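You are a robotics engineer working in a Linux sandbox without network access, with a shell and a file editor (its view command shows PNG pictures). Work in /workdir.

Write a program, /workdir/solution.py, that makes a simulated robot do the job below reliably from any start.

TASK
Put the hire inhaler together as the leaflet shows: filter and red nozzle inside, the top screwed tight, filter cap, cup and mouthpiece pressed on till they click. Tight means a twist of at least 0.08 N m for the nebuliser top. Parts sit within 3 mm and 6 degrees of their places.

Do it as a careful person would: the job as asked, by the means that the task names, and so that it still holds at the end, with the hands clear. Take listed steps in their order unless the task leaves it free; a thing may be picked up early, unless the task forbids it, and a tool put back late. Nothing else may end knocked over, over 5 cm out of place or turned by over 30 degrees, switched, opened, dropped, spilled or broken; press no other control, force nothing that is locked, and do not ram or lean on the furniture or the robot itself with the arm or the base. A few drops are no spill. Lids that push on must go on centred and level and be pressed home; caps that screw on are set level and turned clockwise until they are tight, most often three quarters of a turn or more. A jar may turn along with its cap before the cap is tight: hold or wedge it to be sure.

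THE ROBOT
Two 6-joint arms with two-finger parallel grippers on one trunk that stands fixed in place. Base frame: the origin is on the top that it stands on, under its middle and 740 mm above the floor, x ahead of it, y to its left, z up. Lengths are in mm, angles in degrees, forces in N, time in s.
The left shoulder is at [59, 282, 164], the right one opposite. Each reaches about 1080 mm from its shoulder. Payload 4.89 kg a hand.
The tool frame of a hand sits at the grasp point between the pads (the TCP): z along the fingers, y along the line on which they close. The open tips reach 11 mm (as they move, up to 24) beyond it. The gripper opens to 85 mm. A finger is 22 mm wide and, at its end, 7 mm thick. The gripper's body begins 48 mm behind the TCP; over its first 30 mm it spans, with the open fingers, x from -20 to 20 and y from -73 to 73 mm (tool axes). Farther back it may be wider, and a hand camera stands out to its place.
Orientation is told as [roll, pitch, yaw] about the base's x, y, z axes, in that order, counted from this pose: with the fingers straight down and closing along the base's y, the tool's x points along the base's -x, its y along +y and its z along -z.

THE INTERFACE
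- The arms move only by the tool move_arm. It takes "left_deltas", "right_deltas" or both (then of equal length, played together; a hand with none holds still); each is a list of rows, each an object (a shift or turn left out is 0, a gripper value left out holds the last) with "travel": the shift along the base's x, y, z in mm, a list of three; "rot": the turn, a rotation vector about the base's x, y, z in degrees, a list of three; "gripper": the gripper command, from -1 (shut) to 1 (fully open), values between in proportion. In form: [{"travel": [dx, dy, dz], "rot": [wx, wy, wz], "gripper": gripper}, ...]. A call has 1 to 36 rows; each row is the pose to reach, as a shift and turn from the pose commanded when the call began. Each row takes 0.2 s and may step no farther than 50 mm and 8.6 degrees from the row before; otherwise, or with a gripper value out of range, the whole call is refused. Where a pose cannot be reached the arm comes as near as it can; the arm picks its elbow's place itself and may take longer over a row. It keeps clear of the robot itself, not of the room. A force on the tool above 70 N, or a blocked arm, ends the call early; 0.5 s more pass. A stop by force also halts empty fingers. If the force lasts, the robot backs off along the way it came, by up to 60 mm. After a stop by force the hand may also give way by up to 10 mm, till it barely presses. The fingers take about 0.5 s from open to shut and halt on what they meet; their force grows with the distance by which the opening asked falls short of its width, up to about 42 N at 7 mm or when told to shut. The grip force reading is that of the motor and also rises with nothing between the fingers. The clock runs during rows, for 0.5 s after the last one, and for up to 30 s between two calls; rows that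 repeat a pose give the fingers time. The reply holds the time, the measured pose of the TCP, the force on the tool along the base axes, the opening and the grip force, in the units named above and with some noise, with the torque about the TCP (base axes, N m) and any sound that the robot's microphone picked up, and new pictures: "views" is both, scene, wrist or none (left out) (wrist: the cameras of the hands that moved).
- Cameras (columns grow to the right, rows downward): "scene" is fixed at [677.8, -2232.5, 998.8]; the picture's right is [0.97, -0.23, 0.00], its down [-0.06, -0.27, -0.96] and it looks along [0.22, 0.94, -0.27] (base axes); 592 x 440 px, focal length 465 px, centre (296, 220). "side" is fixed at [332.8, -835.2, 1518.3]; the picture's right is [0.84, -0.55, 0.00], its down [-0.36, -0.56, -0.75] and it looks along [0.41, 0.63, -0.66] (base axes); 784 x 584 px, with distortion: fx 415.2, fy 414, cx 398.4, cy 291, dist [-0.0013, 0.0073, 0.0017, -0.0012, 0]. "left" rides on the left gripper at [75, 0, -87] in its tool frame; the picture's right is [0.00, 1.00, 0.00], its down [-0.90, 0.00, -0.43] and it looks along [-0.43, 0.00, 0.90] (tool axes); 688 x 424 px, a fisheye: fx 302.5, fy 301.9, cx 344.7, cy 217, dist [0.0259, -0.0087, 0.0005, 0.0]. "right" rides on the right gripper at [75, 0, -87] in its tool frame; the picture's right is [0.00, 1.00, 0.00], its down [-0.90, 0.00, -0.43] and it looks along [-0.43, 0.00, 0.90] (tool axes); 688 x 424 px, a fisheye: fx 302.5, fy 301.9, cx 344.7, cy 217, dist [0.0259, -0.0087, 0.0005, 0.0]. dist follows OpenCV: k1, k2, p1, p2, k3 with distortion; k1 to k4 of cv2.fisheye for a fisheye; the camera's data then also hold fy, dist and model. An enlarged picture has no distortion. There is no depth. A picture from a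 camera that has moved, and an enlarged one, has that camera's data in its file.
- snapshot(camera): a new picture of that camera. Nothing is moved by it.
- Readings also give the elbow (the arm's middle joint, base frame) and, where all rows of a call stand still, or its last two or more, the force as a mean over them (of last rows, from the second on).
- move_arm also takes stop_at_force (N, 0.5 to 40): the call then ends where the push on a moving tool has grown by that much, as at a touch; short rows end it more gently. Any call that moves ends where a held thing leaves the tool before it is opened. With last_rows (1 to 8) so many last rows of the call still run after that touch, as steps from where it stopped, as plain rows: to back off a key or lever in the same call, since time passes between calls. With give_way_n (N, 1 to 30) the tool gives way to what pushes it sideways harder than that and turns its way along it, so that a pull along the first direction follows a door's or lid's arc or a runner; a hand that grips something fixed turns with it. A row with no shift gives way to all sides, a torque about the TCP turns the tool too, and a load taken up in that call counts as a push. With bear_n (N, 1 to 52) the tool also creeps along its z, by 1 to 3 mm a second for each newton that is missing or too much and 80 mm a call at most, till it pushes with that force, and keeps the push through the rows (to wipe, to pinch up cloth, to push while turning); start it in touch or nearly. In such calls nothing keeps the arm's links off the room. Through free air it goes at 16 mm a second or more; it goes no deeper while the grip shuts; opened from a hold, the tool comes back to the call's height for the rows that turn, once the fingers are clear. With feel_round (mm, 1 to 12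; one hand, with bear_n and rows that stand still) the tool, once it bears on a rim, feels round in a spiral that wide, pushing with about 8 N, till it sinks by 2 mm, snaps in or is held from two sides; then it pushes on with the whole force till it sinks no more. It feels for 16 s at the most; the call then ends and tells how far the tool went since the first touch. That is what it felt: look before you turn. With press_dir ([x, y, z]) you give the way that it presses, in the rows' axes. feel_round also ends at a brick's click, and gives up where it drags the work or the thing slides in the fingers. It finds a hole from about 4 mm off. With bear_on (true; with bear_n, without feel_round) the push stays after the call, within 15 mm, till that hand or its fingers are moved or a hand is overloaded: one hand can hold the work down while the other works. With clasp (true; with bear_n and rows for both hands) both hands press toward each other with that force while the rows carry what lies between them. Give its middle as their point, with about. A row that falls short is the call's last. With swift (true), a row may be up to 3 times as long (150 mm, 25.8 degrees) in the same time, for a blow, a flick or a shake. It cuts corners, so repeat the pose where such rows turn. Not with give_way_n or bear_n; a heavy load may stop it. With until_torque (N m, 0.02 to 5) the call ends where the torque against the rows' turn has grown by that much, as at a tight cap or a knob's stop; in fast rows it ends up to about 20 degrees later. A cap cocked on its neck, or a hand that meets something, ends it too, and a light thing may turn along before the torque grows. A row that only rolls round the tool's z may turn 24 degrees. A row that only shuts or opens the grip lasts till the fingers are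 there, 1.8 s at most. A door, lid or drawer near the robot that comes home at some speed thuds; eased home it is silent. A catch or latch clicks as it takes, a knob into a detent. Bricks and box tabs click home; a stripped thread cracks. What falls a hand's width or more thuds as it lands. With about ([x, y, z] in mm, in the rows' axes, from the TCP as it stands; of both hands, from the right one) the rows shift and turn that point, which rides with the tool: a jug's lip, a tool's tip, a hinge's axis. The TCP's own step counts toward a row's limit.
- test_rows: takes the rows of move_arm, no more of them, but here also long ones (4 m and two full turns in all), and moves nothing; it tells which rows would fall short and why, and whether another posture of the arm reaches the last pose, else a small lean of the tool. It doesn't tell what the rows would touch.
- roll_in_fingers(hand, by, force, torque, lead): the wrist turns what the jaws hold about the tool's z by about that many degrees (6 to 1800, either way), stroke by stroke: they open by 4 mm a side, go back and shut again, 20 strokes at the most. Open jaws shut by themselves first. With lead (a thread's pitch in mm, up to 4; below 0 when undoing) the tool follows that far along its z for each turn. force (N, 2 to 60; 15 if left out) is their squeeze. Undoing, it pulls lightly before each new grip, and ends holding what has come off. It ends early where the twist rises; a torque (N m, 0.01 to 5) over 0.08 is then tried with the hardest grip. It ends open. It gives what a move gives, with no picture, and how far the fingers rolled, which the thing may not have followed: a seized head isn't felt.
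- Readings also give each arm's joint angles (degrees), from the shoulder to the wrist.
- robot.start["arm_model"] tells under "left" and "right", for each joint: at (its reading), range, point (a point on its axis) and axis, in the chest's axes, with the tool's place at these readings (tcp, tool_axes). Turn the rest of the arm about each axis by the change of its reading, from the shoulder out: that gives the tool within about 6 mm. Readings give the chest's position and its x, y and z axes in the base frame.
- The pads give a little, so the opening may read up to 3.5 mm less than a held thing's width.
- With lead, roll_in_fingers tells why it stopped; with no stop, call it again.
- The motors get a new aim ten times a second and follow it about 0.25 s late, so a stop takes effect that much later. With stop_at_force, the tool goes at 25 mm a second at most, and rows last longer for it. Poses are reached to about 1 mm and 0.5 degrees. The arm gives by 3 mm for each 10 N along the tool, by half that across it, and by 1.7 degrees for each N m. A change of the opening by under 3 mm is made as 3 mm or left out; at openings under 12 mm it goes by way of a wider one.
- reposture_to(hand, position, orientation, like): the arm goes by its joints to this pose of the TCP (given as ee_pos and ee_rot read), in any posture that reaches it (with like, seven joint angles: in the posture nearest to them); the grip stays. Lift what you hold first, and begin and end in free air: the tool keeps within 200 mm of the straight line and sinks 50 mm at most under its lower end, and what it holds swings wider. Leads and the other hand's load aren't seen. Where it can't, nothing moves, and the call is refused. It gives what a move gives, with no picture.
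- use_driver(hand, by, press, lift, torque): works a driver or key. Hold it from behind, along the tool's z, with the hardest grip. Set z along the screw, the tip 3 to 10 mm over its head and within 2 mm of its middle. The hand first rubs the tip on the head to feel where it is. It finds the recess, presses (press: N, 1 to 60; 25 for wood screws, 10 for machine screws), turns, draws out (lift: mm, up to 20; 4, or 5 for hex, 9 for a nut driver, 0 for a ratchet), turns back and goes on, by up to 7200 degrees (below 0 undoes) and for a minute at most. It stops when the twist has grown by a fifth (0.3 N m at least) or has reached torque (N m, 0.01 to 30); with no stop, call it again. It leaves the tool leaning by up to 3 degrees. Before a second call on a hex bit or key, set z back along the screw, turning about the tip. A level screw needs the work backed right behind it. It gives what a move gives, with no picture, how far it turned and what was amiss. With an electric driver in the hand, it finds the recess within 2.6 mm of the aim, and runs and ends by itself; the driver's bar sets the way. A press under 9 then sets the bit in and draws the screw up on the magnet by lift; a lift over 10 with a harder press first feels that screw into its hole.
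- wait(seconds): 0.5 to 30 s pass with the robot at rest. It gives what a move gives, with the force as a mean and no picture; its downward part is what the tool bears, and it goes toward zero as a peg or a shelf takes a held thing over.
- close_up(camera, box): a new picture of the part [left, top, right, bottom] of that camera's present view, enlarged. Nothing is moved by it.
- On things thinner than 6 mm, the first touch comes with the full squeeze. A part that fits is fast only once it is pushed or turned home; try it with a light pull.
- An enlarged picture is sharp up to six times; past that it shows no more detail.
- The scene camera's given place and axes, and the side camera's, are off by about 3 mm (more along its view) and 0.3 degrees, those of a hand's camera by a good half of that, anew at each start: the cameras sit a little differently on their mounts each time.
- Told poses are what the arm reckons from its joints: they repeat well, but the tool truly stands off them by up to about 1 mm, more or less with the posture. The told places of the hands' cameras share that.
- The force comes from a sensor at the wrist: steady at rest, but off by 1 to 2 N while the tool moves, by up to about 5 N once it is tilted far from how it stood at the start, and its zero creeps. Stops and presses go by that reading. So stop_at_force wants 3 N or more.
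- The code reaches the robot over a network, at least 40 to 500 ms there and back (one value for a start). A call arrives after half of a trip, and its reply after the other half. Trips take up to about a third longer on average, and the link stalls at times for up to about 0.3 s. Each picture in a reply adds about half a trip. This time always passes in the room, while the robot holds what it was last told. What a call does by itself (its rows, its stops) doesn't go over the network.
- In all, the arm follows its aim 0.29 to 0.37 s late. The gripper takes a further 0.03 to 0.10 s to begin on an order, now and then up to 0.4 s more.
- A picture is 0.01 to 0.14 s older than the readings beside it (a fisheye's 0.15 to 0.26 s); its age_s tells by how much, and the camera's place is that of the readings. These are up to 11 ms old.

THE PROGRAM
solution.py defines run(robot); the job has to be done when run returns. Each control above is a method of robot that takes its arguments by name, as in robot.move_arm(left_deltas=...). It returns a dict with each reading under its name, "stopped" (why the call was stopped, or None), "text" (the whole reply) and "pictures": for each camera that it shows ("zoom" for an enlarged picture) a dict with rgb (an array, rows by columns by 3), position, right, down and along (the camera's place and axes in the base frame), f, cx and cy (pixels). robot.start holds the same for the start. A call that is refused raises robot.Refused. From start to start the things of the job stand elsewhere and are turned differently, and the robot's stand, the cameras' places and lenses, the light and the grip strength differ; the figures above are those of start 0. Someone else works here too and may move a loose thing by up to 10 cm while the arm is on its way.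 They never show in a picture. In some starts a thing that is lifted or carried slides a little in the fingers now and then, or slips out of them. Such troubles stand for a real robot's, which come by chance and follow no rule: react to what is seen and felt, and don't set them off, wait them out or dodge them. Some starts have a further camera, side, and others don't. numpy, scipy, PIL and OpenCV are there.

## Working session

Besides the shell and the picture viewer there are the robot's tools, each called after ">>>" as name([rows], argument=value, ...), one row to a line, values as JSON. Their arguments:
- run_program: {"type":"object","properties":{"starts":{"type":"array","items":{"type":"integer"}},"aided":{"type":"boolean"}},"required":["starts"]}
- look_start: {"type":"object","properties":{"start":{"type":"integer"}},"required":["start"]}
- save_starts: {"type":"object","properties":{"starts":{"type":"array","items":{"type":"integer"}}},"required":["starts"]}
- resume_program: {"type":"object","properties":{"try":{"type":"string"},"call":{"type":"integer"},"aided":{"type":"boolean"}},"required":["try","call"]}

Start 0 reads:
time_s: 0.0
left_ee_pos: [380.6, 282.6, 331.5]
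left_ee_rot: [0.0, 0.1, -0.1]
left_wrist_force: [0.0, 0.0, 0.0]
left_moment: [0.0, 0.0, 0.0]
left_width: 85.2
left_finger_force: 0.0
left_joint angles: [0.6, -23.4, 0.0, 110.5, 87.0, 90.0, 0.5]
left_elbow: [-109.0, 415.1, 554.0]
right_ee_pos: [653.1, -281.8, 272.5]
right_ee_rot: [0.0, -0.1, 0.0]
right_wrist_force: [0.0, 0.0, 0.0]
right_moment: [0.0, 0.0, 0.0]
right_width: 85.2
right_finger_force: 0.1
right_joint angles: [0.4, 14.5, 0.0, 84.4, 99.0, 90.0, 0.4]
right_elbow: [167.1, -412.0, 574.9]
chest position: [-0.0, 0.0, 164.0]
chest axes: [[1.0, 0.0, 0.0], [0.0, 1.0, 0.0], [0.0, 0.0, 1.0]]
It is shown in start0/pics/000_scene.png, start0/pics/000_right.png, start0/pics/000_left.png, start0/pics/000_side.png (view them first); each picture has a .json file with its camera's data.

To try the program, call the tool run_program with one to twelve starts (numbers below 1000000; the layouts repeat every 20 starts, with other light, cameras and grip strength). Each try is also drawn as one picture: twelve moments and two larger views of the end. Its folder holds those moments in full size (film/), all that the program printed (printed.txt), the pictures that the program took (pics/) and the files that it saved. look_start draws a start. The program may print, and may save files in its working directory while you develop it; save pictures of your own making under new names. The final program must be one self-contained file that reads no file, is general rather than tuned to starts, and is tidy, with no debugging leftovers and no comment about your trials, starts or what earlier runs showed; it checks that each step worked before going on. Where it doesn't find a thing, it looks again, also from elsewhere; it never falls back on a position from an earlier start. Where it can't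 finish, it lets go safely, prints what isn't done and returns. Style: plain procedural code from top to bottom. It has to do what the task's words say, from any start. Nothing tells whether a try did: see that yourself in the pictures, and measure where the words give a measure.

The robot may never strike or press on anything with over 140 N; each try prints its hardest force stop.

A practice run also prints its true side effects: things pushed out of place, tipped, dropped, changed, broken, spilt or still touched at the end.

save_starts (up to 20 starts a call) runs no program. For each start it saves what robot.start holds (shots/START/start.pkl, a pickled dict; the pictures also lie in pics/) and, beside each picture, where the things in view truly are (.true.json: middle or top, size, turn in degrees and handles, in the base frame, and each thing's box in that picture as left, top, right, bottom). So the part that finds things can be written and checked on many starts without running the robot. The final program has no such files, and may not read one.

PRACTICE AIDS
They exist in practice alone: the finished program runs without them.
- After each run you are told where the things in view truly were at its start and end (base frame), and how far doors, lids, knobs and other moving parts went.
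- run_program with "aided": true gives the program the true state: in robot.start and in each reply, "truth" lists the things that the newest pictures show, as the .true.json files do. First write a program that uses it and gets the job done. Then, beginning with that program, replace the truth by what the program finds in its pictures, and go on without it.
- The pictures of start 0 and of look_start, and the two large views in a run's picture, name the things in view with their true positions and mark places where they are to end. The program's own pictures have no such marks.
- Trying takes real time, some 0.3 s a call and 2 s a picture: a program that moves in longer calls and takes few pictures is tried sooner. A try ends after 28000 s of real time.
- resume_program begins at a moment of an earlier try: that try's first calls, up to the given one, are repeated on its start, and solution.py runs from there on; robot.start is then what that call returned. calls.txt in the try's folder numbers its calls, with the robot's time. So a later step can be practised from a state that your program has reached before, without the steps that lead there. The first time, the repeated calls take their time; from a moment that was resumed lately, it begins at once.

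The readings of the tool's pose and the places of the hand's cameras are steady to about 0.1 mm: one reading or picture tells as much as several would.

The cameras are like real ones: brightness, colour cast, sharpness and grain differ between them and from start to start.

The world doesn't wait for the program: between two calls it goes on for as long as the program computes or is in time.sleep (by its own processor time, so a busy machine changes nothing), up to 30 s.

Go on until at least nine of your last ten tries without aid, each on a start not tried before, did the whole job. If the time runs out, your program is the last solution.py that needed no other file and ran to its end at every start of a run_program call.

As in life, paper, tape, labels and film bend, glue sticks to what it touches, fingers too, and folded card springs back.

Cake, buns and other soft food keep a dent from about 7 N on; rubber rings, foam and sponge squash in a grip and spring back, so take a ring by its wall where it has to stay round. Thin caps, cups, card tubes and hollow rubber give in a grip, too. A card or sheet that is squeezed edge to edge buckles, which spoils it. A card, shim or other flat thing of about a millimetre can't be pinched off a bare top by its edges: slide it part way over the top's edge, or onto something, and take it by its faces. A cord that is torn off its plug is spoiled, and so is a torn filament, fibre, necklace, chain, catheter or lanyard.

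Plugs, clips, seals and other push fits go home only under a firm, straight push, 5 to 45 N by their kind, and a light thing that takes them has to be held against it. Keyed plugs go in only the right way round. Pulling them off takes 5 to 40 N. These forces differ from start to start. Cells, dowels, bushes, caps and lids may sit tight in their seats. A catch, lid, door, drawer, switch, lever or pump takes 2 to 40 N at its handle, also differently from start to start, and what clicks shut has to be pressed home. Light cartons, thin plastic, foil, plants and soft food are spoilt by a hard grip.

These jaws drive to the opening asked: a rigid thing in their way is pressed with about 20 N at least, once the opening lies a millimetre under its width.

```bash
cd /workdir; ls -laR . | head -60; cat start0/pics/*.json; nproc; free -g; python3 -c "import cv2, numpy, scipy; print(cv2.__version__, numpy.__version__, scipy.__version__)"
```

```text
.:
total 16
drwxr-xr-x  4 agent agent 4096 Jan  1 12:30 .
drwxr-xr-x 22 root  root  4096 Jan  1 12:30 ..
drwxr-xr-x  2 agent agent 4096 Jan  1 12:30 pics
drwxr-xr-x  3 agent agent 4096 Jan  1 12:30 start0

./pics:
total 8
drwxr-xr-x 2 agent agent 4096 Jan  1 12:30 .
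drwxr-xr-x 4 agent agent 4096 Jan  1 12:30 ..

./start0:
total 12
drwxr-xr-x 3 agent agent 4096 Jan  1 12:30 .
drwxr-xr-x 4 agent agent 4096 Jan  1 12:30 ..
drwxr-xr-x 2 agent agent 4096 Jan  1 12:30 pics

./start0/pics:
total 1992
drwxr-xr-x 2 agent agent   4096 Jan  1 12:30 .
drwxr-xr-x 3 agent agent   4096 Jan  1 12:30 ..
-rw-r--r-- 1 agent agent    267 Jan  1  1970 000_left.json
-rw-r--r-- 1 agent agent 421963 Jan  1  1970 000_left.png
-rw-r--r-- 1 agent agent    268 Jan  1  1970 000_right.json
-rw-r--r-- 1 agent agent 398126 Jan  1  1970 000_right.png
-rw-r--r-- 1 agent agent    195 Jan  1  1970 000_scene.json
-rw-r--r-- 1 agent agent 444015 Jan  1  1970 000_scene.png
-rw-r--r-- 1 agent agent    275 Jan  1  1970 000_side.json
-rw-r--r-- 1 agent agent 738999 Jan  1  1970 000_side.png
{"position": [305.5, 283.0, 419.8], "right": [0.0022, 1.0, -0.0015], "down": [0.9027, -0.0013, 0.4301], "along": [0.4301, -0.0023, -0.9027], "f": 302.5, "cx": 344.7, "cy": 217.0, "fy": 301.9, "dist": [0.0259, -0.0087, 0.0005, 0.0], "model": "fisheye", "age_s": 0.212}{"position": [577.4, -281.7, 360.4], "right": [0.0006, 1.0, -0.0006], "down": [0.9017, -0.0002, 0.4323], "along": [0.4323, -0.0008, -0.9017], "f": 302.5, "cx": 344.7, "cy": 217.0, "fy": 301.9, "dist": [0.0259, -0.0087, 0.0005, 0.0], "model": "fisheye", "age_s": 0.259}{"position": [677.8, -2232.5, 998.8], "right": [0.9733, -0.2297, 0.0], "down": [-0.063, -0.267, -0.9616], "along": [0.2209, 0.9359, -0.2743], "f": 465.1, "cx": 296.0, "cy": 220.0, "age_s": 0.115}{"position": [332.8, -835.2, 1518.3], "right": [0.8365, -0.5479, 0.0], "down": [-0.364, -0.5557, -0.7474], "along": [0.4095, 0.6253, -0.6643], "f": 415.2, "cx": 398.4, "cy": 291.0, "fy": 414.0, "dist": [-0.0013, 0.0073, 0.0017, -0.0012, 0], "model": "radial", "age_s": 0.124}2
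               total        used        free      shared  buff/cache   available
Mem:               3           0           3           0           0           3
Swap:              0           0           0
4.12.0 2.3.5 1.16.1
```

View /workdir/start0/pics/000_scene.png

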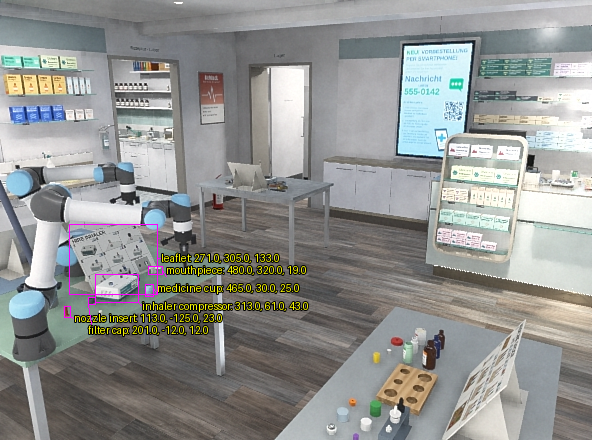

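View /workdir/start0/pics/000_right.png

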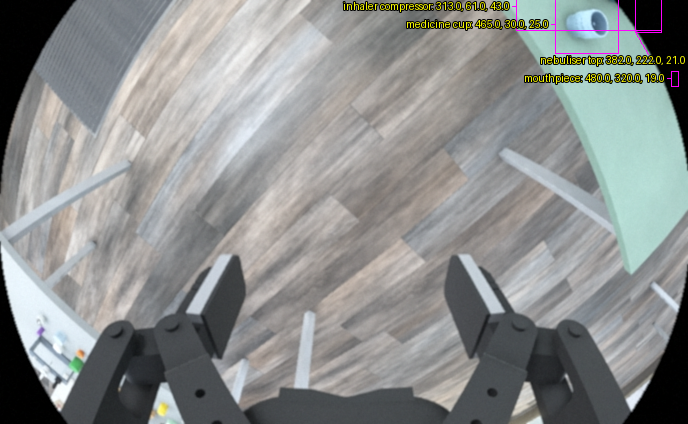

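View /workdir/start0/pics/000_left.png

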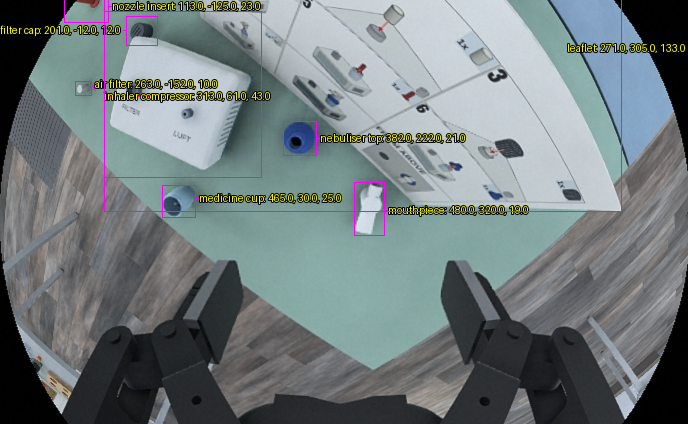

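View /workdir/start0/pics/000_side.png

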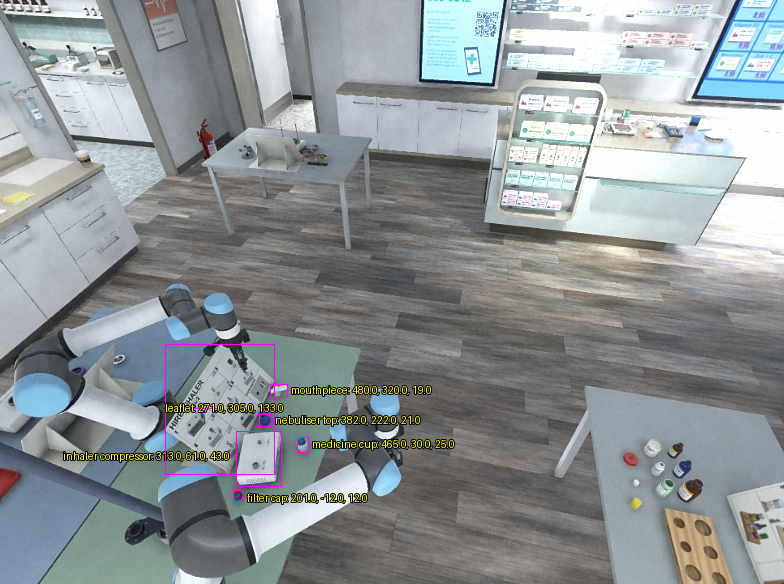

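>>> save_starts(starts=[0,1,2,3,4,5,6,7,8,9,10,11,12,13,14,15,16,17,18,19])

```text
shots/0: start.pkl, pics/000_scene.true.json, pics/000_right.true.json, pics/000_left.true.json, pics/000_side.true.json
shots/1: start.pkl, pics/000_scene.true.json, pics/000_right.true.json, pics/000_left.true.json, pics/000_side.true.json
shots/2: start.pkl, pics/000_scene.true.json, pics/000_right.true.json, pics/000_left.true.json, pics/000_side.true.json
shots/3: start.pkl, pics/000_scene.true.json, pics/000_right.true.json, pics/000_left.true.json, pics/000_side.true.json
shots/4: start.pkl, pics/000_scene.true.json, pics/000_right.true.json, pics/000_left.true.json, pics/000_side.true.json
shots/5: start.pkl, pics/000_scene.true.json, pics/000_right.true.json, pics/000_left.true.json, pics/000_side.true.json
shots/6: start.pkl, pics/000_scene.true.json, pics/000_right.true.json, pics/000_left.true.json, pics/000_side.true.json
shots/7: start.pkl, pics/000_scene.true.json, pics/000_right.true.json, pics/000_left.true.json, pics/000_side.true.json
shots/8: start.pkl, pics/000_scene.true.json, pics/000_right.true.json, pics/000_left.true.json, pics/000_side.true.json
shots/9: start.pkl, pics/000_scene.true.json, pics/000_right.true.json, pics/000_left.true.json, pics/000_side.true.json
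shots/10: start.pkl, pics/000_scene.true.json, pics/000_right.true.json, pics/000_left.true.json, pics/000_side.true.json
shots/11: start.pkl, pics/000_scene.true.json, pics/000_right.true.json, pics/000_left.true.json, pics/000_side.true.json
shots/12: start.pkl, pics/000_scene.true.json, pics/000_right.true.json, pics/000_left.true.json, pics/000_side.true.json
shots/13: start.pkl, pics/000_scene.true.json, pics/000_right.true.json, pics/000_left.true.json, pics/000_side.true.json
shots/14: start.pkl, pics/000_scene.true.json, pics/000_right.true.json, pics/000_left.true.json, pics/000_side.true.json
shots/15: start.pkl, pics/000_scene.true.json, pics/000_right.true.json, pics/000_left.true.json, pics/000_side.true.json
shots/16: start.pkl, pics/000_scene.true.json, pics/000_right.true.json, pics/000_left.true.json, pics/000_side.true.json
shots/17: start.pkl, pics/000_scene.true.json, pics/000_right.true.json, pics/000_left.true.json, pics/000_side.true.json
shots/18: start.pkl, pics/000_scene.true.json, pics/000_right.true.json, pics/000_left.true.json, pics/000_side.true.json
shots/19: start.pkl, pics/000_scene.true.json, pics/000_right.true.json, pics/000_left.true.json, pics/000_side.true.json
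```

```bash
cd /workdir; ls -R shots/0; cat shots/0/pics/000_left.true.json; echo; cat shots/0/pics/000_side.true.json; echo; python3 -c "
import pickle
s=pickle.load(open('shots/0/start.pkl','rb'))
for k,v in s.items():
    if k=='pictures':
        for c,p in v.items(): print(c,{a:(b if a!='rgb' else b.shape) for a,b in p.items()})
    else: print(k,':',v)
"
```

```text
shots/0:
pics
start.pkl

shots/0/pics:
000_left.json
000_left.png
000_left.true.json
000_right.json
000_right.png
000_right.true.json
000_scene.json
000_scene.png
000_scene.true.json
000_side.json
000_side.png
000_side.true.json
{"time_s": 0.0, "things": [{"name": "inhaler compressor", "centre": [313.0, 61.0, 43.0], "size": [170.0, 130.0, 86.0], "yaw": 63.0, "tilt": 0, "foot_top_z": [0.0, 86.0], "box": [104, 11, 261, 177]}, {"name": "air filter", "centre": [263.0, -152.0, 10.0], "size": [14.0, 14.0, 20.0], "yaw": 19.0, "tilt": 0, "foot_top_z": [0.0, 20.0], "box": [75, 81, 91, 95]}, {"name": "nozzle insert", "centre": [113.0, -125.0, 23.0], "size": [24.0, 23.0, 46.0], "yaw": 41.0, "tilt": 0, "foot_top_z": [0.0, 46.0], "box": [64, -21, 108, 22]}, {"name": "filter cap", "centre": [201.0, -12.0, 12.0], "size": [28.0, 28.0, 24.0], "yaw": 38.0, "tilt": 0, "foot_top_z": [0.0, 24.0], "box": [126, 16, 157, 45]}, {"name": "medicine cup", "centre": [465.0, 30.0, 25.0], "size": [37.0, 37.0, 50.0], "yaw": 15.0, "tilt": 0, "foot_top_z": [0.0, 50.0], "box": [162, 185, 195, 217]}, {"name": "nebuliser top", "centre": [382.0, 222.0, 21.0], "size": [44.0, 44.0, 42.0], "yaw": 64.0, "tilt": 0, "foot_top_z": [0.0, 42.0], "box": [283, 121, 316, 155]}, {"name": "mouthpiece", "centre": [480.0, 320.0, 19.0], "size": [28.0, 71.0, 37.0], "yaw": 76.0, "tilt": 0, "foot_top_z": [0.0, 37.0], "box": [354, 182, 384, 235]}, {"name": "leaflet",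 "centre": [271.0, 305.0, 133.0], "size": [420.0, 193.0, 265.0], "yaw": 47.0, "tilt": 0, "foot_top_z": [0.0, 265.0], "box": [104, -110, 621, 211]}]}
{"time_s": 0.0, "things": [{"name": "inhaler compressor", "centre": [313.0, 61.0, 43.0], "size": [170.0, 130.0, 86.0], "yaw": 63.0, "tilt": 0, "foot_top_z": [0.0, 86.0], "box": [236, 431, 281, 486]}, {"name": "air filter", "centre": [263.0, -152.0, 10.0], "size": [14.0, 14.0, 20.0], "yaw": 19.0, "tilt": 0, "foot_top_z": [0.0, 20.0]}, {"name": "nozzle insert", "centre": [113.0, -125.0, 23.0], "size": [24.0, 23.0, 46.0], "yaw": 41.0, "tilt": 0, "foot_top_z": [0.0, 46.0]}, {"name": "filter cap", "centre": [201.0, -12.0, 12.0], "size": [28.0, 28.0, 24.0], "yaw": 38.0, "tilt": 0, "foot_top_z": [0.0, 24.0], "box": [233, 490, 243, 501]}, {"name": "medicine cup", "centre": [465.0, 30.0, 25.0], "size": [37.0, 37.0, 50.0], "yaw": 15.0, "tilt": 0, "foot_top_z": [0.0, 50.0], "box": [297, 437, 308, 452]}, {"name": "nebuliser top", "centre": [382.0, 222.0, 21.0], "size": [44.0, 44.0, 42.0], "yaw": 64.0, "tilt": 0, "foot_top_z": [0.0, 42.0], "box": [259, 414, 271, 426]}, {"name": "mouthpiece", "centre": [480.0, 320.0, 19.0], "size": [28.0, 71.0, 37.0], "yaw": 76.0, "tilt": 0, "foot_top_z": [0.0, 37.0], "box": [270, 384, 287, 397]}, {"name": "leaflet", "centre": [271.0, 305.0, 133.0], "size": [420.0, 193.0, 265.0], "yaw": 47.0, "tilt": 0, "foot_top_z": [0.0, 265.0], "box": [165, 344, 274, 474]}]}
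stopped : None
text : time_s: 0.0
left_ee_pos: [380.6, 282.6, 331.5]
left_ee_rot: [0.0, 0.1, -0.1]
left_wrist_force: [0.0, 0.0, 0.0]
left_moment: [0.0, 0.0, 0.0]
left_width: 85.2
left_finger_force: 0.0
left_joint angles: [0.6, -23.4, 0.0, 110.5, 87.0, 90.0, 0.5]
left_elbow: [-109.0, 415.1, 554.0]
right_ee_pos: [653.1, -281.8, 272.5]
right_ee_rot: [0.0, -0.1, 0.0]
right_wrist_force: [0.0, 0.0, 0.0]
right_moment: [0.0, 0.0, 0.0]
right_width: 85.2
right_finger_force: 0.1
right_joint angles: [0.4, 14.5, 0.0, 84.4, 99.0, 90.0, 0.4]
right_elbow: [167.1, -412.0, 574.9]
chest position: [-0.0, 0.0, 164.0]
chest axes: [[1.0, 0.0, 0.0], [0.0, 1.0, 0.0], [0.0, 0.0, 1.0]]
time_s : 0.0
left_ee_pos : [380.6, 282.6, 331.5]
left_ee_rot : [0.0, 0.1, -0.1]
left_wrist_force : [0.0, 0.0, 0.0]
left_moment : [0.0, 0.0, 0.0]
left_width : 85.2
left_finger_force : 0.0
left_joint angles : [0.6, -23.4, 0.0, 110.5, 87.0, 90.0, 0.5]
left_elbow : [-109.0, 415.1, 554.0]
right_ee_pos : [653.1, -281.8, 272.5]
right_ee_rot : [0.0, -0.1, 0.0]
right_wrist_force : [0.0, 0.0, 0.0]
right_moment : [0.0, 0.0, 0.0]
right_width : 85.2
right_finger_force : 0.1
right_joint angles : [0.4, 14.5, 0.0, 84.4, 99.0, 90.0, 0.4]
right_elbow : [167.1, -412.0, 574.9]
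chest position : [-0.0, 0.0, 164.0]
chest axes : [[1.0, 0.0, 0.0], [0.0, 1.0, 0.0], [0.0, 0.0, 1.0]]
scene {'position': array([  677.8, -2232.5,   998.8]), 'right': array([ 0.9733, -0.2297,  0.    ]), 'down': array([-0.063 , -0.267 , -0.9616]), 'along': array([ 0.2209,  0.9359, -0.2743]), 'f': 465.1, 'cx': 296.0, 'cy': 220.0, 'age_s': 0.115, 'rgb': (440, 592, 3)}
right {'position': array([ 577.4, -281.7,  360.4]), 'right': array([ 6.e-04,  1.e+00, -6.e-04]), 'down': array([ 9.017e-01, -2.000e-04,  4.323e-01]), 'along': array([ 4.323e-01, -8.000e-04, -9.017e-01]), 'f': 302.5, 'cx': 344.7, 'cy': 217.0, 'fy': 301.9, 'dist': array([ 0.0259, -0.0087,  0.0005,  0.    ]), 'model': 'fisheye', 'age_s': 0.259, 'rgb': (424, 688, 3)}
left {'position': array([305.5, 283. , 419.8]), 'right': array([ 0.0022,  1.    , -0.0015]), 'down': array([ 0.9027, -0.0013,  0.4301]), 'along': array([ 0.4301, -0.0023, -0.9027]), 'f': 302.5, 'cx': 344.7, 'cy': 217.0, 'fy': 301.9, 'dist': array([ 0.0259, -0.0087,  0.0005,  0.    ]), 'model': 'fisheye', 'age_s': 0.212, 'rgb': (424, 688, 3)}
side {'position': array([ 332.8, -835.2, 1518.3]), 'right': array([ 0.8365, -0.5479,  0.    ]), 'down': array([-0.364 , -0.5557, -0.7474]), 'along': array([ 0.4095,  0.6253, -0.6643]), 'f': 415.2, 'cx': 398.4, 'cy': 291.0, 'fy': 414.0, 'dist': array([-0.0013,  0.0073,  0.0017, -0.0012,  0.    ]), 'model': 'radial', 'age_s': 0.124, 'rgb': (584, 784, 3)}
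arm_model : {'left': {'at': [0.59, -23.43, 0.0, 110.54, 87.01, 89.96, 0.54], 'range': [[-170.0, 170.0], [-95.0, 112.0], [0.0, 0.0], [2.0, 164.0], [-66.0, 273.0], [-170.0, 170.0], [-175.0, 175.0]], 'point': [[60.0, 420.0, 0.0], [58.6, 282.0, 0.0], [58.6, 282.0, 0.0], [-109.1, 414.7, 390.0], [282.4, 410.7, 409.7], [281.1, 283.7, 409.7], [380.9, 282.6, 309.6]], 'axis': [[0.0, 0.0, -1.0], [0.0103, 0.9999, 0.0], [0.0, 0.0, 0.0], [0.0103, 0.9999, 0.0], [-0.0103, -0.9999, 0.0], [0.9999, -0.0103, -0.0017], [0.0017, 0.0008, 1.0]], 'slides': [False, False, False, False, False, False, False], 'tcp': [380.7, 282.5, 167.5], 'tool_axes': [[-1.0, 0.001, 0.0017], [0.001, 1.0, -0.0008], [-0.0017, -0.0008, -1.0]]}, 'right': {'at': [0.41, 14.53, 0.0, 84.4, 98.99, 89.98, 0.41], 'range': [[-170.0, 170.0], [-95.0, 112.0], [0.0, 0.0], [2.0, 164.0], [-66.0, 273.0], [-170.0, 170.0], [-175.0, 175.0]], 'point': [[60.0, -420.0, 0.0], [59.0, -282.0, 0.0], [59.0, -282.0, 0.0], [166.6, -412.2, 411.4], [553.8, -409.4, 350.6], [552.9, -282.4, 350.6], [653.0, -281.7, 250.7]], 'axis': [[0.0, 0.0, 1.0], [-0.0072, 1.0, 0.0], [0.0, 0.0, 0.0], [-0.0072, 1.0, 0.0], [0.0072, -1.0, 0.0], [-1.0, -0.0072, -0.0009], [0.0009, 0.0004, -1.0]], 'slides': [False, False, False, False, False, False, False], 'tcp': [653.1, -281.6, 108.6], 'tool_axes': [[-1.0, -0.0001, -0.0009], [-0.0001, 1.0, 0.0004], [0.0009, 0.0004, -1.0]]}}
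```

```bash
cd /workdir; cat > summ.py <<'E'
import json,pickle,glob
for i in range(20):
    s=pickle.load(open(f'shots/{i}/start.pkl','rb'))
    th={}
    for f in glob.glob(f'shots/{i}/pics/*.true.json'):
        for t in json.load(open(f))['things']: th[t['name']]=t
    print(i,s['left_ee_pos'],s['left_ee_rot'],s['right_ee_pos'],s['right_ee_rot'],list(s['pictures']),s['chest position'])
    for n,t in th.items(): print('    ',n,t['centre'],t['size'],t['yaw'],t['tilt'])
E
python3 summ.py
```

```text
0 [380.6, 282.6, 331.5] [0.0, 0.1, -0.1] [653.1, -281.8, 272.5] [0.0, -0.1, 0.0] ['scene', 'right', 'left', 'side'] [-0.0, 0.0, 164.0]
     inhaler compressor [313.0, 61.0, 43.0] [170.0, 130.0, 86.0] 63.0 0
     air filter [263.0, -152.0, 10.0] [14.0, 14.0, 20.0] 19.0 0
     nozzle insert [113.0, -125.0, 23.0] [24.0, 23.0, 46.0] 41.0 0
     filter cap [201.0, -12.0, 12.0] [28.0, 28.0, 24.0] 38.0 0
     medicine cup [465.0, 30.0, 25.0] [37.0, 37.0, 50.0] 15.0 0
     nebuliser top [382.0, 222.0, 21.0] [44.0, 44.0, 42.0] 64.0 0
     mouthpiece [480.0, 320.0, 19.0] [28.0, 71.0, 37.0] 76.0 0
     leaflet [271.0, 305.0, 133.0] [420.0, 193.0, 265.0] 47.0 0
1 [408.0, 243.1, 324.1] [0.0, 0.0, 0.1] [553.7, -91.6, 323.7] [0.0, 0.0, 0.0] ['scene', 'right', 'left', 'side'] [-0.2, 0.0, 164.1]
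     inhaler compressor [336.0, 68.0, 43.0] [170.0, 130.0, 86.0] 52.0 0
     air filter [272.0, -85.0, 10.0] [14.0, 14.0, 20.0] 30.0 0
     nozzle insert [208.0, -82.0, 23.0] [24.0, 23.0, 46.0] 30.0 0
     filter cap [247.0, -35.0, 12.0] [28.0, 28.0, 24.0] 47.0 0
     medicine cup [564.0, 90.0, 25.0] [37.0, 37.0, 50.0] 54.0 0
     nebuliser top [483.0, 169.0, 21.0] [44.0, 44.0, 42.0] 27.0 0
     mouthpiece [517.0, 266.0, 19.0] [28.0, 71.0, 37.0] 91.0 0
     leaflet [169.0, 243.0, 133.0] [420.0, 193.0, 265.0] 52.0 0
2 [351.2, 166.0, 299.0] [0.0, 0.0, 0.0] [653.4, -281.8, 299.5] [0.0, 0.0, 0.0] ['scene', 'right', 'left', 'side'] [0.0, 0.0, 163.9]
     inhaler compressor [312.0, 50.0, 43.0] [170.0, 130.0, 86.0] 65.0 0
     air filter [327.0, -158.0, 10.0] [14.0, 14.0, 20.0] 55.0 0
     nozzle insert [346.0, -114.0, 23.0] [24.0, 23.0, 46.0] 53.0 0
     filter cap [148.0, -47.0, 12.0] [28.0, 28.0, 24.0] 32.0 0
     medicine cup [507.0, 20.0, 25.0] [37.0, 37.0, 50.0] 43.0 0
     nebuliser top [389.0, 271.0, 21.0] [44.0, 44.0, 42.0] 80.0 0
     mouthpiece [474.0, 170.0, 19.0] [28.0, 71.0, 37.0] 101.0 0
     leaflet [157.0, 247.0, 133.0] [420.0, 193.0, 265.0] 50.0 0
3 [409.7, 240.2, 332.2] [0.0, -0.1, 0.0] [586.2, -174.1, 314.3] [0.0, 0.0, 0.0] ['scene', 'right', 'left', 'side'] [0.0, -0.1, 164.0]
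     inhaler compressor [357.0, 76.0, 43.0] [170.0, 130.0, 86.0] 59.0 0
     air filter [378.0, -55.0, 10.0] [14.0, 14.0, 20.0] 41.0 0
     nozzle insert [235.0, -169.0, 23.0] [24.0, 23.0, 46.0] 84.0 0
     filter cap [209.0, 3.0, 12.0] [28.0, 28.0, 24.0] 56.0 0
     medicine cup [513.0, 48.0, 25.0] [37.0, 37.0, 50.0] 59.0 0
     nebuliser top [441.0, 208.0, 21.0] [44.0, 44.0, 42.0] 35.0 0
     mouthpiece [584.0, 245.0, 19.0] [28.0, 71.0, 37.0] 103.0 0
     leaflet [170.0, 252.0, 133.0] [420.0, 193.0, 265.0] 57.0 0
4 [314.0, 228.4, 330.4] [0.1, 0.1, 0.0] [653.6, -281.4, 272.6] [0.0, -0.1, 0.0] ['scene', 'right', 'left', 'side'] [-0.0, 0.1, 163.8]
     inhaler compressor [299.0, 73.0, 43.0] [170.0, 130.0, 86.0] 33.0 0
     air filter [356.0, -94.0, 10.0] [14.0, 14.0, 20.0] 50.0 0
     nozzle insert [158.0, -43.0, 23.0] [24.0, 23.0, 46.0] 28.0 0
     filter cap [209.0, -83.0, 12.0] [28.0, 28.0, 24.0] 62.0 0
     medicine cup [525.0, 39.0, 25.0] [37.0, 37.0, 50.0] 39.0 0
     nebuliser top [421.0, 237.0, 21.0] [44.0, 44.0, 42.0] 81.0 0
     mouthpiece [544.0, 131.0, 19.0] [28.0, 71.0, 37.0] 63.0 0
     leaflet [248.0, 324.0, 133.0] [420.0, 193.0, 265.0] 54.0 0
5 [511.8, 230.2, 350.8] [0.0, 0.0, 0.0] [451.3, -148.7, 302.6] [0.0, 0.0, -0.1] ['scene', 'right', 'left', 'side'] [0.0, -0.0, 164.0]
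     inhaler compressor [289.0, -9.0, 43.0] [170.0, 130.0, 86.0] 146.0 0
     air filter [480.0, -46.0, 10.0] [14.0, 14.0, 20.0] 164.0 0
     nozzle insert [396.0, -180.0, 23.0] [24.0, 23.0, 46.0] 166.0 0
     filter cap [306.0, -183.0, 12.0] [28.0, 28.0, 24.0] 141.0 0
     medicine cup [241.0, 153.0, 25.0] [37.0, 37.0, 50.0] 146.0 0
     nebuliser top [125.0, 49.0, 21.0] [44.0, 44.0, 42.0] 111.0 0
     mouthpiece [92.0, 205.0, 19.0] [28.0, 71.0, 37.0] 147.0 0
     leaflet [163.0, -243.0, 133.0] [420.0, 193.0, 265.0] 135.0 0
6 [413.2, 233.6, 275.4] [0.0, -0.2, 0.0] [555.1, -81.9, 365.5] [0.0, 0.0, 0.0] ['scene', 'right', 'left', 'side'] [-0.2, -0.1, 163.9]
     inhaler compressor [328.0, 72.0, 43.0] [170.0, 130.0, 86.0] 61.0 0
     air filter [217.0, -86.0, 10.0] [14.0, 14.0, 20.0] 15.0 0
     nozzle insert [240.0, -43.0, 23.0] [24.0, 23.0, 46.0] 21.0 0
     filter cap [162.0, -62.0, 12.0] [28.0, 28.0, 24.0] 81.0 0
     medicine cup [504.0, 173.0, 25.0] [37.0, 37.0, 50.0] 40.0 0
     nebuliser top [362.0, 246.0, 21.0] [44.0, 44.0, 42.0] 54.0 0
     mouthpiece [548.0, 96.0, 19.0] [28.0, 71.0, 37.0] 61.0 0
     leaflet [182.0, 257.0, 133.0] [420.0, 193.0, 265.0] 52.0 0
7 [509.6, 234.2, 287.8] [0.0, 0.0, 0.0] [545.9, -130.3, 289.7] [0.0, 0.0, 0.0] ['scene', 'right', 'left', 'side'] [-0.1, -0.3, 164.1]
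     inhaler compressor [316.0, 47.0, 43.0] [170.0, 130.0, 86.0] 31.0 0
     air filter [177.0, -73.0, 10.0] [14.0, 14.0, 20.0] 73.0 0
     nozzle insert [209.0, -173.0, 23.0] [24.0, 23.0, 46.0] 27.0 0
     filter cap [150.0, -29.0, 12.0] [28.0, 28.0, 24.0] 16.0 0
     medicine cup [487.0, 41.0, 25.0] [37.0, 37.0, 50.0] 33.0 0
     nebuliser top [433.0, 235.0, 21.0] [44.0, 44.0, 42.0] 67.0 0
     mouthpiece [522.0, 201.0, 19.0] [28.0, 71.0, 37.0] 89.0 0
     leaflet [236.0, 271.0, 133.0] [420.0, 193.0, 265.0] 50.0 0
8 [394.8, 264.1, 363.4] [0.0, 0.0, 0.0] [653.4, -281.6, 272.5] [0.1, -0.1, -0.1] ['scene', 'right', 'left', 'side'] [-0.1, 0.1, 164.0]
     inhaler compressor [328.0, 36.0, 43.0] [170.0, 130.0, 86.0] 52.0 0
     air filter [254.0, -99.0, 10.0] [14.0, 14.0, 20.0] 42.0 0
     nozzle insert [120.0, -89.0, 23.0] [24.0, 23.0, 46.0] 45.0 0
     filter cap [214.0, -53.0, 12.0] [28.0, 28.0, 24.0] 32.0 0
     medicine cup [507.0, 154.0, 25.0] [37.0, 37.0, 50.0] 47.0 0
     nebuliser top [390.0, 205.0, 21.0] [44.0, 44.0, 42.0] 13.0 0
     mouthpiece [466.0, 237.0, 19.0] [28.0, 71.0, 37.0] 40.0 0
     leaflet [206.0, 246.0, 133.0] [420.0, 193.0, 265.0] 43.0 0
9 [402.3, 252.9, 309.0] [-0.1, -0.1, 0.1] [542.0, -148.1, 340.4] [0.0, -0.1, 0.0] ['scene', 'right', 'left', 'side'] [0.1, 0.2, 164.1]
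     inhaler compressor [337.0, 19.0, 43.0] [170.0, 130.0, 86.0] 44.0 0
     air filter [296.0, -145.0, 10.0] [14.0, 14.0, 20.0] 33.0 0
     nozzle insert [116.0, -46.0, 23.0] [24.0, 23.0, 46.0] 21.0 0
     filter cap [173.0, 22.0, 12.0] [28.0, 28.0, 24.0] 59.0 0
     medicine cup [503.0, 40.0, 25.0] [37.0, 37.0, 50.0] 55.0 0
     nebuliser top [444.0, 195.0, 21.0] [44.0, 44.0, 42.0] 78.0 0
     mouthpiece [504.0, 326.0, 19.0] [28.0, 71.0, 37.0] 104.0 0
     leaflet [194.0, 255.0, 133.0] [420.0, 193.0, 265.0] 52.0 0
10 [602.1, 411.5, 345.7] [0.0, -0.1, 0.1] [465.8, -92.9, 351.6] [-0.1, 0.0, 0.0] ['scene', 'right', 'left', 'side'] [0.1, 0.1, 163.8]
     inhaler compressor [246.0, -15.0, 43.0] [170.0, 130.0, 86.0] 128.0 0
     air filter [442.0, -158.0, 10.0] [14.0, 14.0, 20.0] 174.0 0
     nozzle insert [505.0, -98.0, 23.0] [24.0, 23.0, 46.0] 124.0 0
     filter cap [373.0, -194.0, 12.0] [28.0, 28.0, 24.0] 163.0 0
     medicine cup [259.0, 135.0, 25.0] [37.0, 37.0, 50.0] 146.0 0
     nebuliser top [158.0, 103.0, 21.0] [44.0, 44.0, 42.0] 108.0 0
     mouthpiece [81.0, 194.0, 19.0] [28.0, 71.0, 37.0] 138.0 0
     leaflet [206.0, -226.0, 133.0] [420.0, 193.0, 265.0] 129.0 0
11 [537.9, 159.1, 366.5] [0.0, 0.0, -0.1] [628.6, -223.4, 276.3] [0.0, 0.0, 0.0] ['scene', 'right', 'left', 'side'] [-0.2, -0.0, 164.0]
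     inhaler compressor [138.0, 35.0, 43.0] [170.0, 130.0, 86.0] -93.0 0
     air filter [-8.0, 119.0, 10.0] [14.0, 14.0, 20.0] -130.0 0
     nozzle insert [110.0, 181.0, 23.0] [24.0, 23.0, 46.0] -79.0 0
     filter cap [253.0, 87.0, 12.0] [28.0, 28.0, 24.0] -71.0 0
     medicine cup [9.0, -109.0, 25.0] [37.0, 37.0, 50.0] -80.0 0
     nebuliser top [222.0, -123.0, 21.0] [44.0, 44.0, 42.0] -81.0 0
     mouthpiece [124.0, -151.0, 19.0] [28.0, 71.0, 37.0] -63.0 0
     leaflet [851.0, 20.0, 133.0] [420.0, 193.0, 265.0] 90.0 0
     new diaphragm [980.0, -280.0, 15.0] [52.0, 52.0, 29.0] 90.0 0
12 [512.6, 312.7, 377.7] [0.0, 0.0, 0.0] [653.2, -282.2, 272.2] [0.0, 0.0, 0.0] ['scene', 'right', 'left', 'side'] [-0.0, -0.0, 164.1]
     inhaler compressor [281.0, 58.0, 43.0] [170.0, 130.0, 86.0] 57.0 0
     air filter [328.0, -107.0, 10.0] [14.0, 14.0, 20.0] 79.0 0
     nozzle insert [143.0, -9.0, 23.0] [24.0, 23.0, 46.0] 10.0 0
     filter cap [170.0, -72.0, 12.0] [28.0, 28.0, 24.0] 25.0 0
     medicine cup [397.0, 149.0, 25.0] [37.0, 37.0, 50.0] 28.0 0
     nebuliser top [475.0, 53.0, 21.0] [44.0, 44.0, 42.0] 51.0 0
     mouthpiece [545.0, 89.0, 19.0] [28.0, 71.0, 37.0] 84.0 0
     leaflet [305.0, 339.0, 133.0] [420.0, 193.0, 265.0] 48.0 0
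13 [409.4, 239.9, 361.0] [0.0, 0.0, 0.0] [653.3, -282.1, 271.0] [0.0, 0.1, -0.1] ['scene', 'right', 'left', 'side'] [0.1, -0.1, 164.1]
     inhaler compressor [369.0, 80.0, 43.0] [170.0, 130.0, 86.0] 46.0 0
     air filter [350.0, -71.0, 10.0] [14.0, 14.0, 20.0] 40.0 0
     nozzle insert [258.0, -146.0, 23.0] [24.0, 23.0, 46.0] 42.0 0
     filter cap [258.0, -13.0, 12.0] [28.0, 28.0, 24.0] 22.0 0
     medicine cup [566.0, 87.0, 25.0] [37.0, 37.0, 50.0] 69.0 0
     nebuliser top [495.0, 163.0, 21.0] [44.0, 44.0, 42.0] 44.0 0
     mouthpiece [611.0, 182.0, 19.0] [28.0, 71.0, 37.0] 63.0 0
     leaflet [198.0, 249.0, 133.0] [420.0, 193.0, 265.0] 41.0 0
14 [606.2, 358.6, 325.2] [-0.1, 0.0, 0.0] [635.3, -211.3, 270.1] [0.0, 0.0, 0.0] ['scene', 'right', 'left', 'side'] [0.1, 0.1, 164.0]
     inhaler compressor [309.0, -28.0, 43.0] [170.0, 130.0, 86.0] 145.0 0
     air filter [471.0, -11.0, 10.0] [14.0, 14.0, 20.0] 102.0 0
     nozzle insert [403.0, -192.0, 23.0] [24.0, 23.0, 46.0] 151.0 0
     filter cap [363.0, -229.0, 12.0] [28.0, 28.0, 24.0] 132.0 0
     medicine cup [193.0, 148.0, 25.0] [37.0, 37.0, 50.0] 114.0 0
     nebuliser top [131.0, 47.0, 21.0] [44.0, 44.0, 42.0] 158.0 0
     mouthpiece [81.0, 169.0, 19.0] [28.0, 71.0, 37.0] 169.0 0
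15 [647.3, 377.4, 322.5] [0.0, 0.0, 0.0] [351.9, -165.2, 334.2] [0.1, 0.1, 0.0] ['scene', 'right', 'left', 'side'] [-0.0, -0.2, 164.1]
     inhaler compressor [280.0, -25.0, 43.0] [170.0, 130.0, 86.0] 157.0 0
     air filter [465.0, -7.0, 10.0] [14.0, 14.0, 20.0] 104.0 0
     nozzle insert [415.0, -166.0, 23.0] [24.0, 23.0, 46.0] 160.0 0
     filter cap [379.0, -208.0, 12.0] [28.0, 28.0, 24.0] 109.0 0
     medicine cup [225.0, 133.0, 25.0] [37.0, 37.0, 50.0] 136.0 0
     nebuliser top [92.0, 70.0, 21.0] [44.0, 44.0, 42.0] 164.0 0
     mouthpiece [69.0, 157.0, 19.0] [28.0, 71.0, 37.0] 167.0 0
     leaflet [161.0, -235.0, 133.0] [420.0, 193.0, 265.0] 140.0 0
16 [596.2, 389.5, 313.7] [0.0, 0.0, 0.0] [456.4, -131.3, 277.0] [0.0, -0.2, -0.1] ['scene', 'right', 'left', 'side'] [-0.1, -0.2, 164.1]
     inhaler compressor [268.0, -13.0, 43.0] [170.0, 130.0, 86.0] 113.0 0
     air filter [430.0, -123.0, 10.0] [14.0, 14.0, 20.0] 140.0 0
     nozzle insert [485.0, -30.0, 23.0] [24.0, 23.0, 46.0] 102.0 0
     filter cap [401.0, -188.0, 12.0] [28.0, 28.0, 24.0] 166.0 0
     medicine cup [196.0, 145.0, 25.0] [37.0, 37.0, 50.0] 116.0 0
     nebuliser top [143.0, 90.0, 21.0] [44.0, 44.0, 42.0] 139.0 0
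     mouthpiece [101.0, 172.0, 19.0] [28.0, 71.0, 37.0] 159.0 0
     leaflet [160.0, -241.0, 133.0] [420.0, 193.0, 265.0] 135.0 0
17 [549.2, 363.5, 312.7] [-0.1, 0.1, 0.0] [558.6, -51.6, 287.4] [0.0, 0.0, 0.0] ['scene', 'right', 'left', 'side'] [0.1, -0.2, 164.1]
     inhaler compressor [373.0, 73.0, 43.0] [170.0, 130.0, 86.0] 44.0 0
     air filter [173.0, -99.0, 10.0] [14.0, 14.0, 20.0] 31.0 0
     nozzle insert [88.0, -81.0, 23.0] [24.0, 23.0, 46.0] 39.0 0
     filter cap [281.0, -46.0, 12.0] [28.0, 28.0, 24.0] 67.0 0
     medicine cup [532.0, 125.0, 25.0] [37.0, 37.0, 50.0] 34.0 0
     nebuliser top [465.0, 179.0, 21.0] [44.0, 44.0, 42.0] 66.0 0
     mouthpiece [564.0, 236.0, 19.0] [28.0, 71.0, 37.0] 84.0 0
     leaflet [222.0, 263.0, 133.0] [420.0, 193.0, 265.0] 62.0 0
18 [317.1, 224.5, 306.2] [0.0, -0.1, 0.0] [653.1, -281.8, 272.0] [0.0, 0.0, 0.0] ['scene', 'right', 'left', 'side'] [0.0, 0.2, 164.1]
     inhaler compressor [292.0, 71.0, 43.0] [170.0, 130.0, 86.0] 58.0 0
     air filter [348.0, -53.0, 10.0] [14.0, 14.0, 20.0] 78.0 0
     nozzle insert [258.0, -198.0, 23.0] [24.0, 23.0, 46.0] 29.0 0
     filter cap [131.0, 5.0, 12.0] [28.0, 28.0, 24.0] 17.0 0
     medicine cup [488.0, 103.0, 25.0] [37.0, 37.0, 50.0] 66.0 0
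     nebuliser top [388.0, 263.0, 21.0] [44.0, 44.0, 42.0] 61.0 0
     mouthpiece [450.0, 188.0, 19.0] [28.0, 71.0, 37.0] 98.0 0
     leaflet [165.0, 250.0, 133.0] [420.0, 193.0, 265.0] 47.0 0
19 [491.9, 269.0, 329.4] [-0.1, -0.1, 0.0] [544.6, -134.6, 291.4] [0.0, 0.0, 0.0] ['scene', 'right', 'left', 'side'] [-0.1, 0.0, 164.0]
     inhaler compressor [331.0, 18.0, 43.0] [170.0, 130.0, 86.0] 44.0 0
     air filter [320.0, -125.0, 10.0] [14.0, 14.0, 20.0] 44.0 0
     nozzle insert [173.0, 15.0, 23.0] [24.0, 23.0, 46.0] 59.0 0
     filter cap [246.0, -136.0, 12.0] [28.0, 28.0, 24.0] 20.0 0
     medicine cup [503.0, 83.0, 25.0] [37.0, 37.0, 50.0] 79.0 0
     nebuliser top [431.0, 170.0, 21.0] [44.0, 44.0, 42.0] 69.0 0
     mouthpiece [549.0, 222.0, 19.0] [28.0, 71.0, 37.0] 55.0 0
     leaflet [185.0, 231.0, 133.0] [420.0, 193.0, 265.0] 57.0 0
```

```bash
cd /workdir; cat > mont.py <<'E'
import sys,cv2,numpy as np
def mont(files,out,cols=3,scale=1.0,label=True):
    ims=[cv2.imread(f) for f in files]
    ims=[cv2.resize(i,None,fx=scale,fy=scale,interpolation=cv2.INTER_AREA if scale<1 else cv2.INTER_CUBIC) for i in ims]
    h=max(i.shape[0] for i in ims);w=max(i.shape[1] for i in ims)
    rows=(len(ims)+cols-1)//cols
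    M=np.zeros((rows*h,cols*w,3),np.uint8)
    for k,i in enumerate(ims):
        M[k//cols*h:k//cols*h+i.shape[0],k%cols*w:k%cols*w+i.shape[1]]=i
        if label: cv2.putText(M,files[k][-34:],(k%cols*w+3,k//cols*h+14),0,0.45,(0,255,255),1)
    cv2.imwrite(out,M)
if __name__=='__main__':
    mont(sys.argv[4:],sys.argv[1],int(sys.argv[2]),float(sys.argv[3]))
E
python3 mont.py /tmp/m.png 3 0.8 shots/{1,5,10,11,14,17}/pics/000_side.png; python3 mont.py /tmp/m2.png 3 0.9 shots/{1,5,10,11,14,17}/pics/000_left.png shots/{5,10,11}/pics/000_right.png
```

```text
(no output)
```

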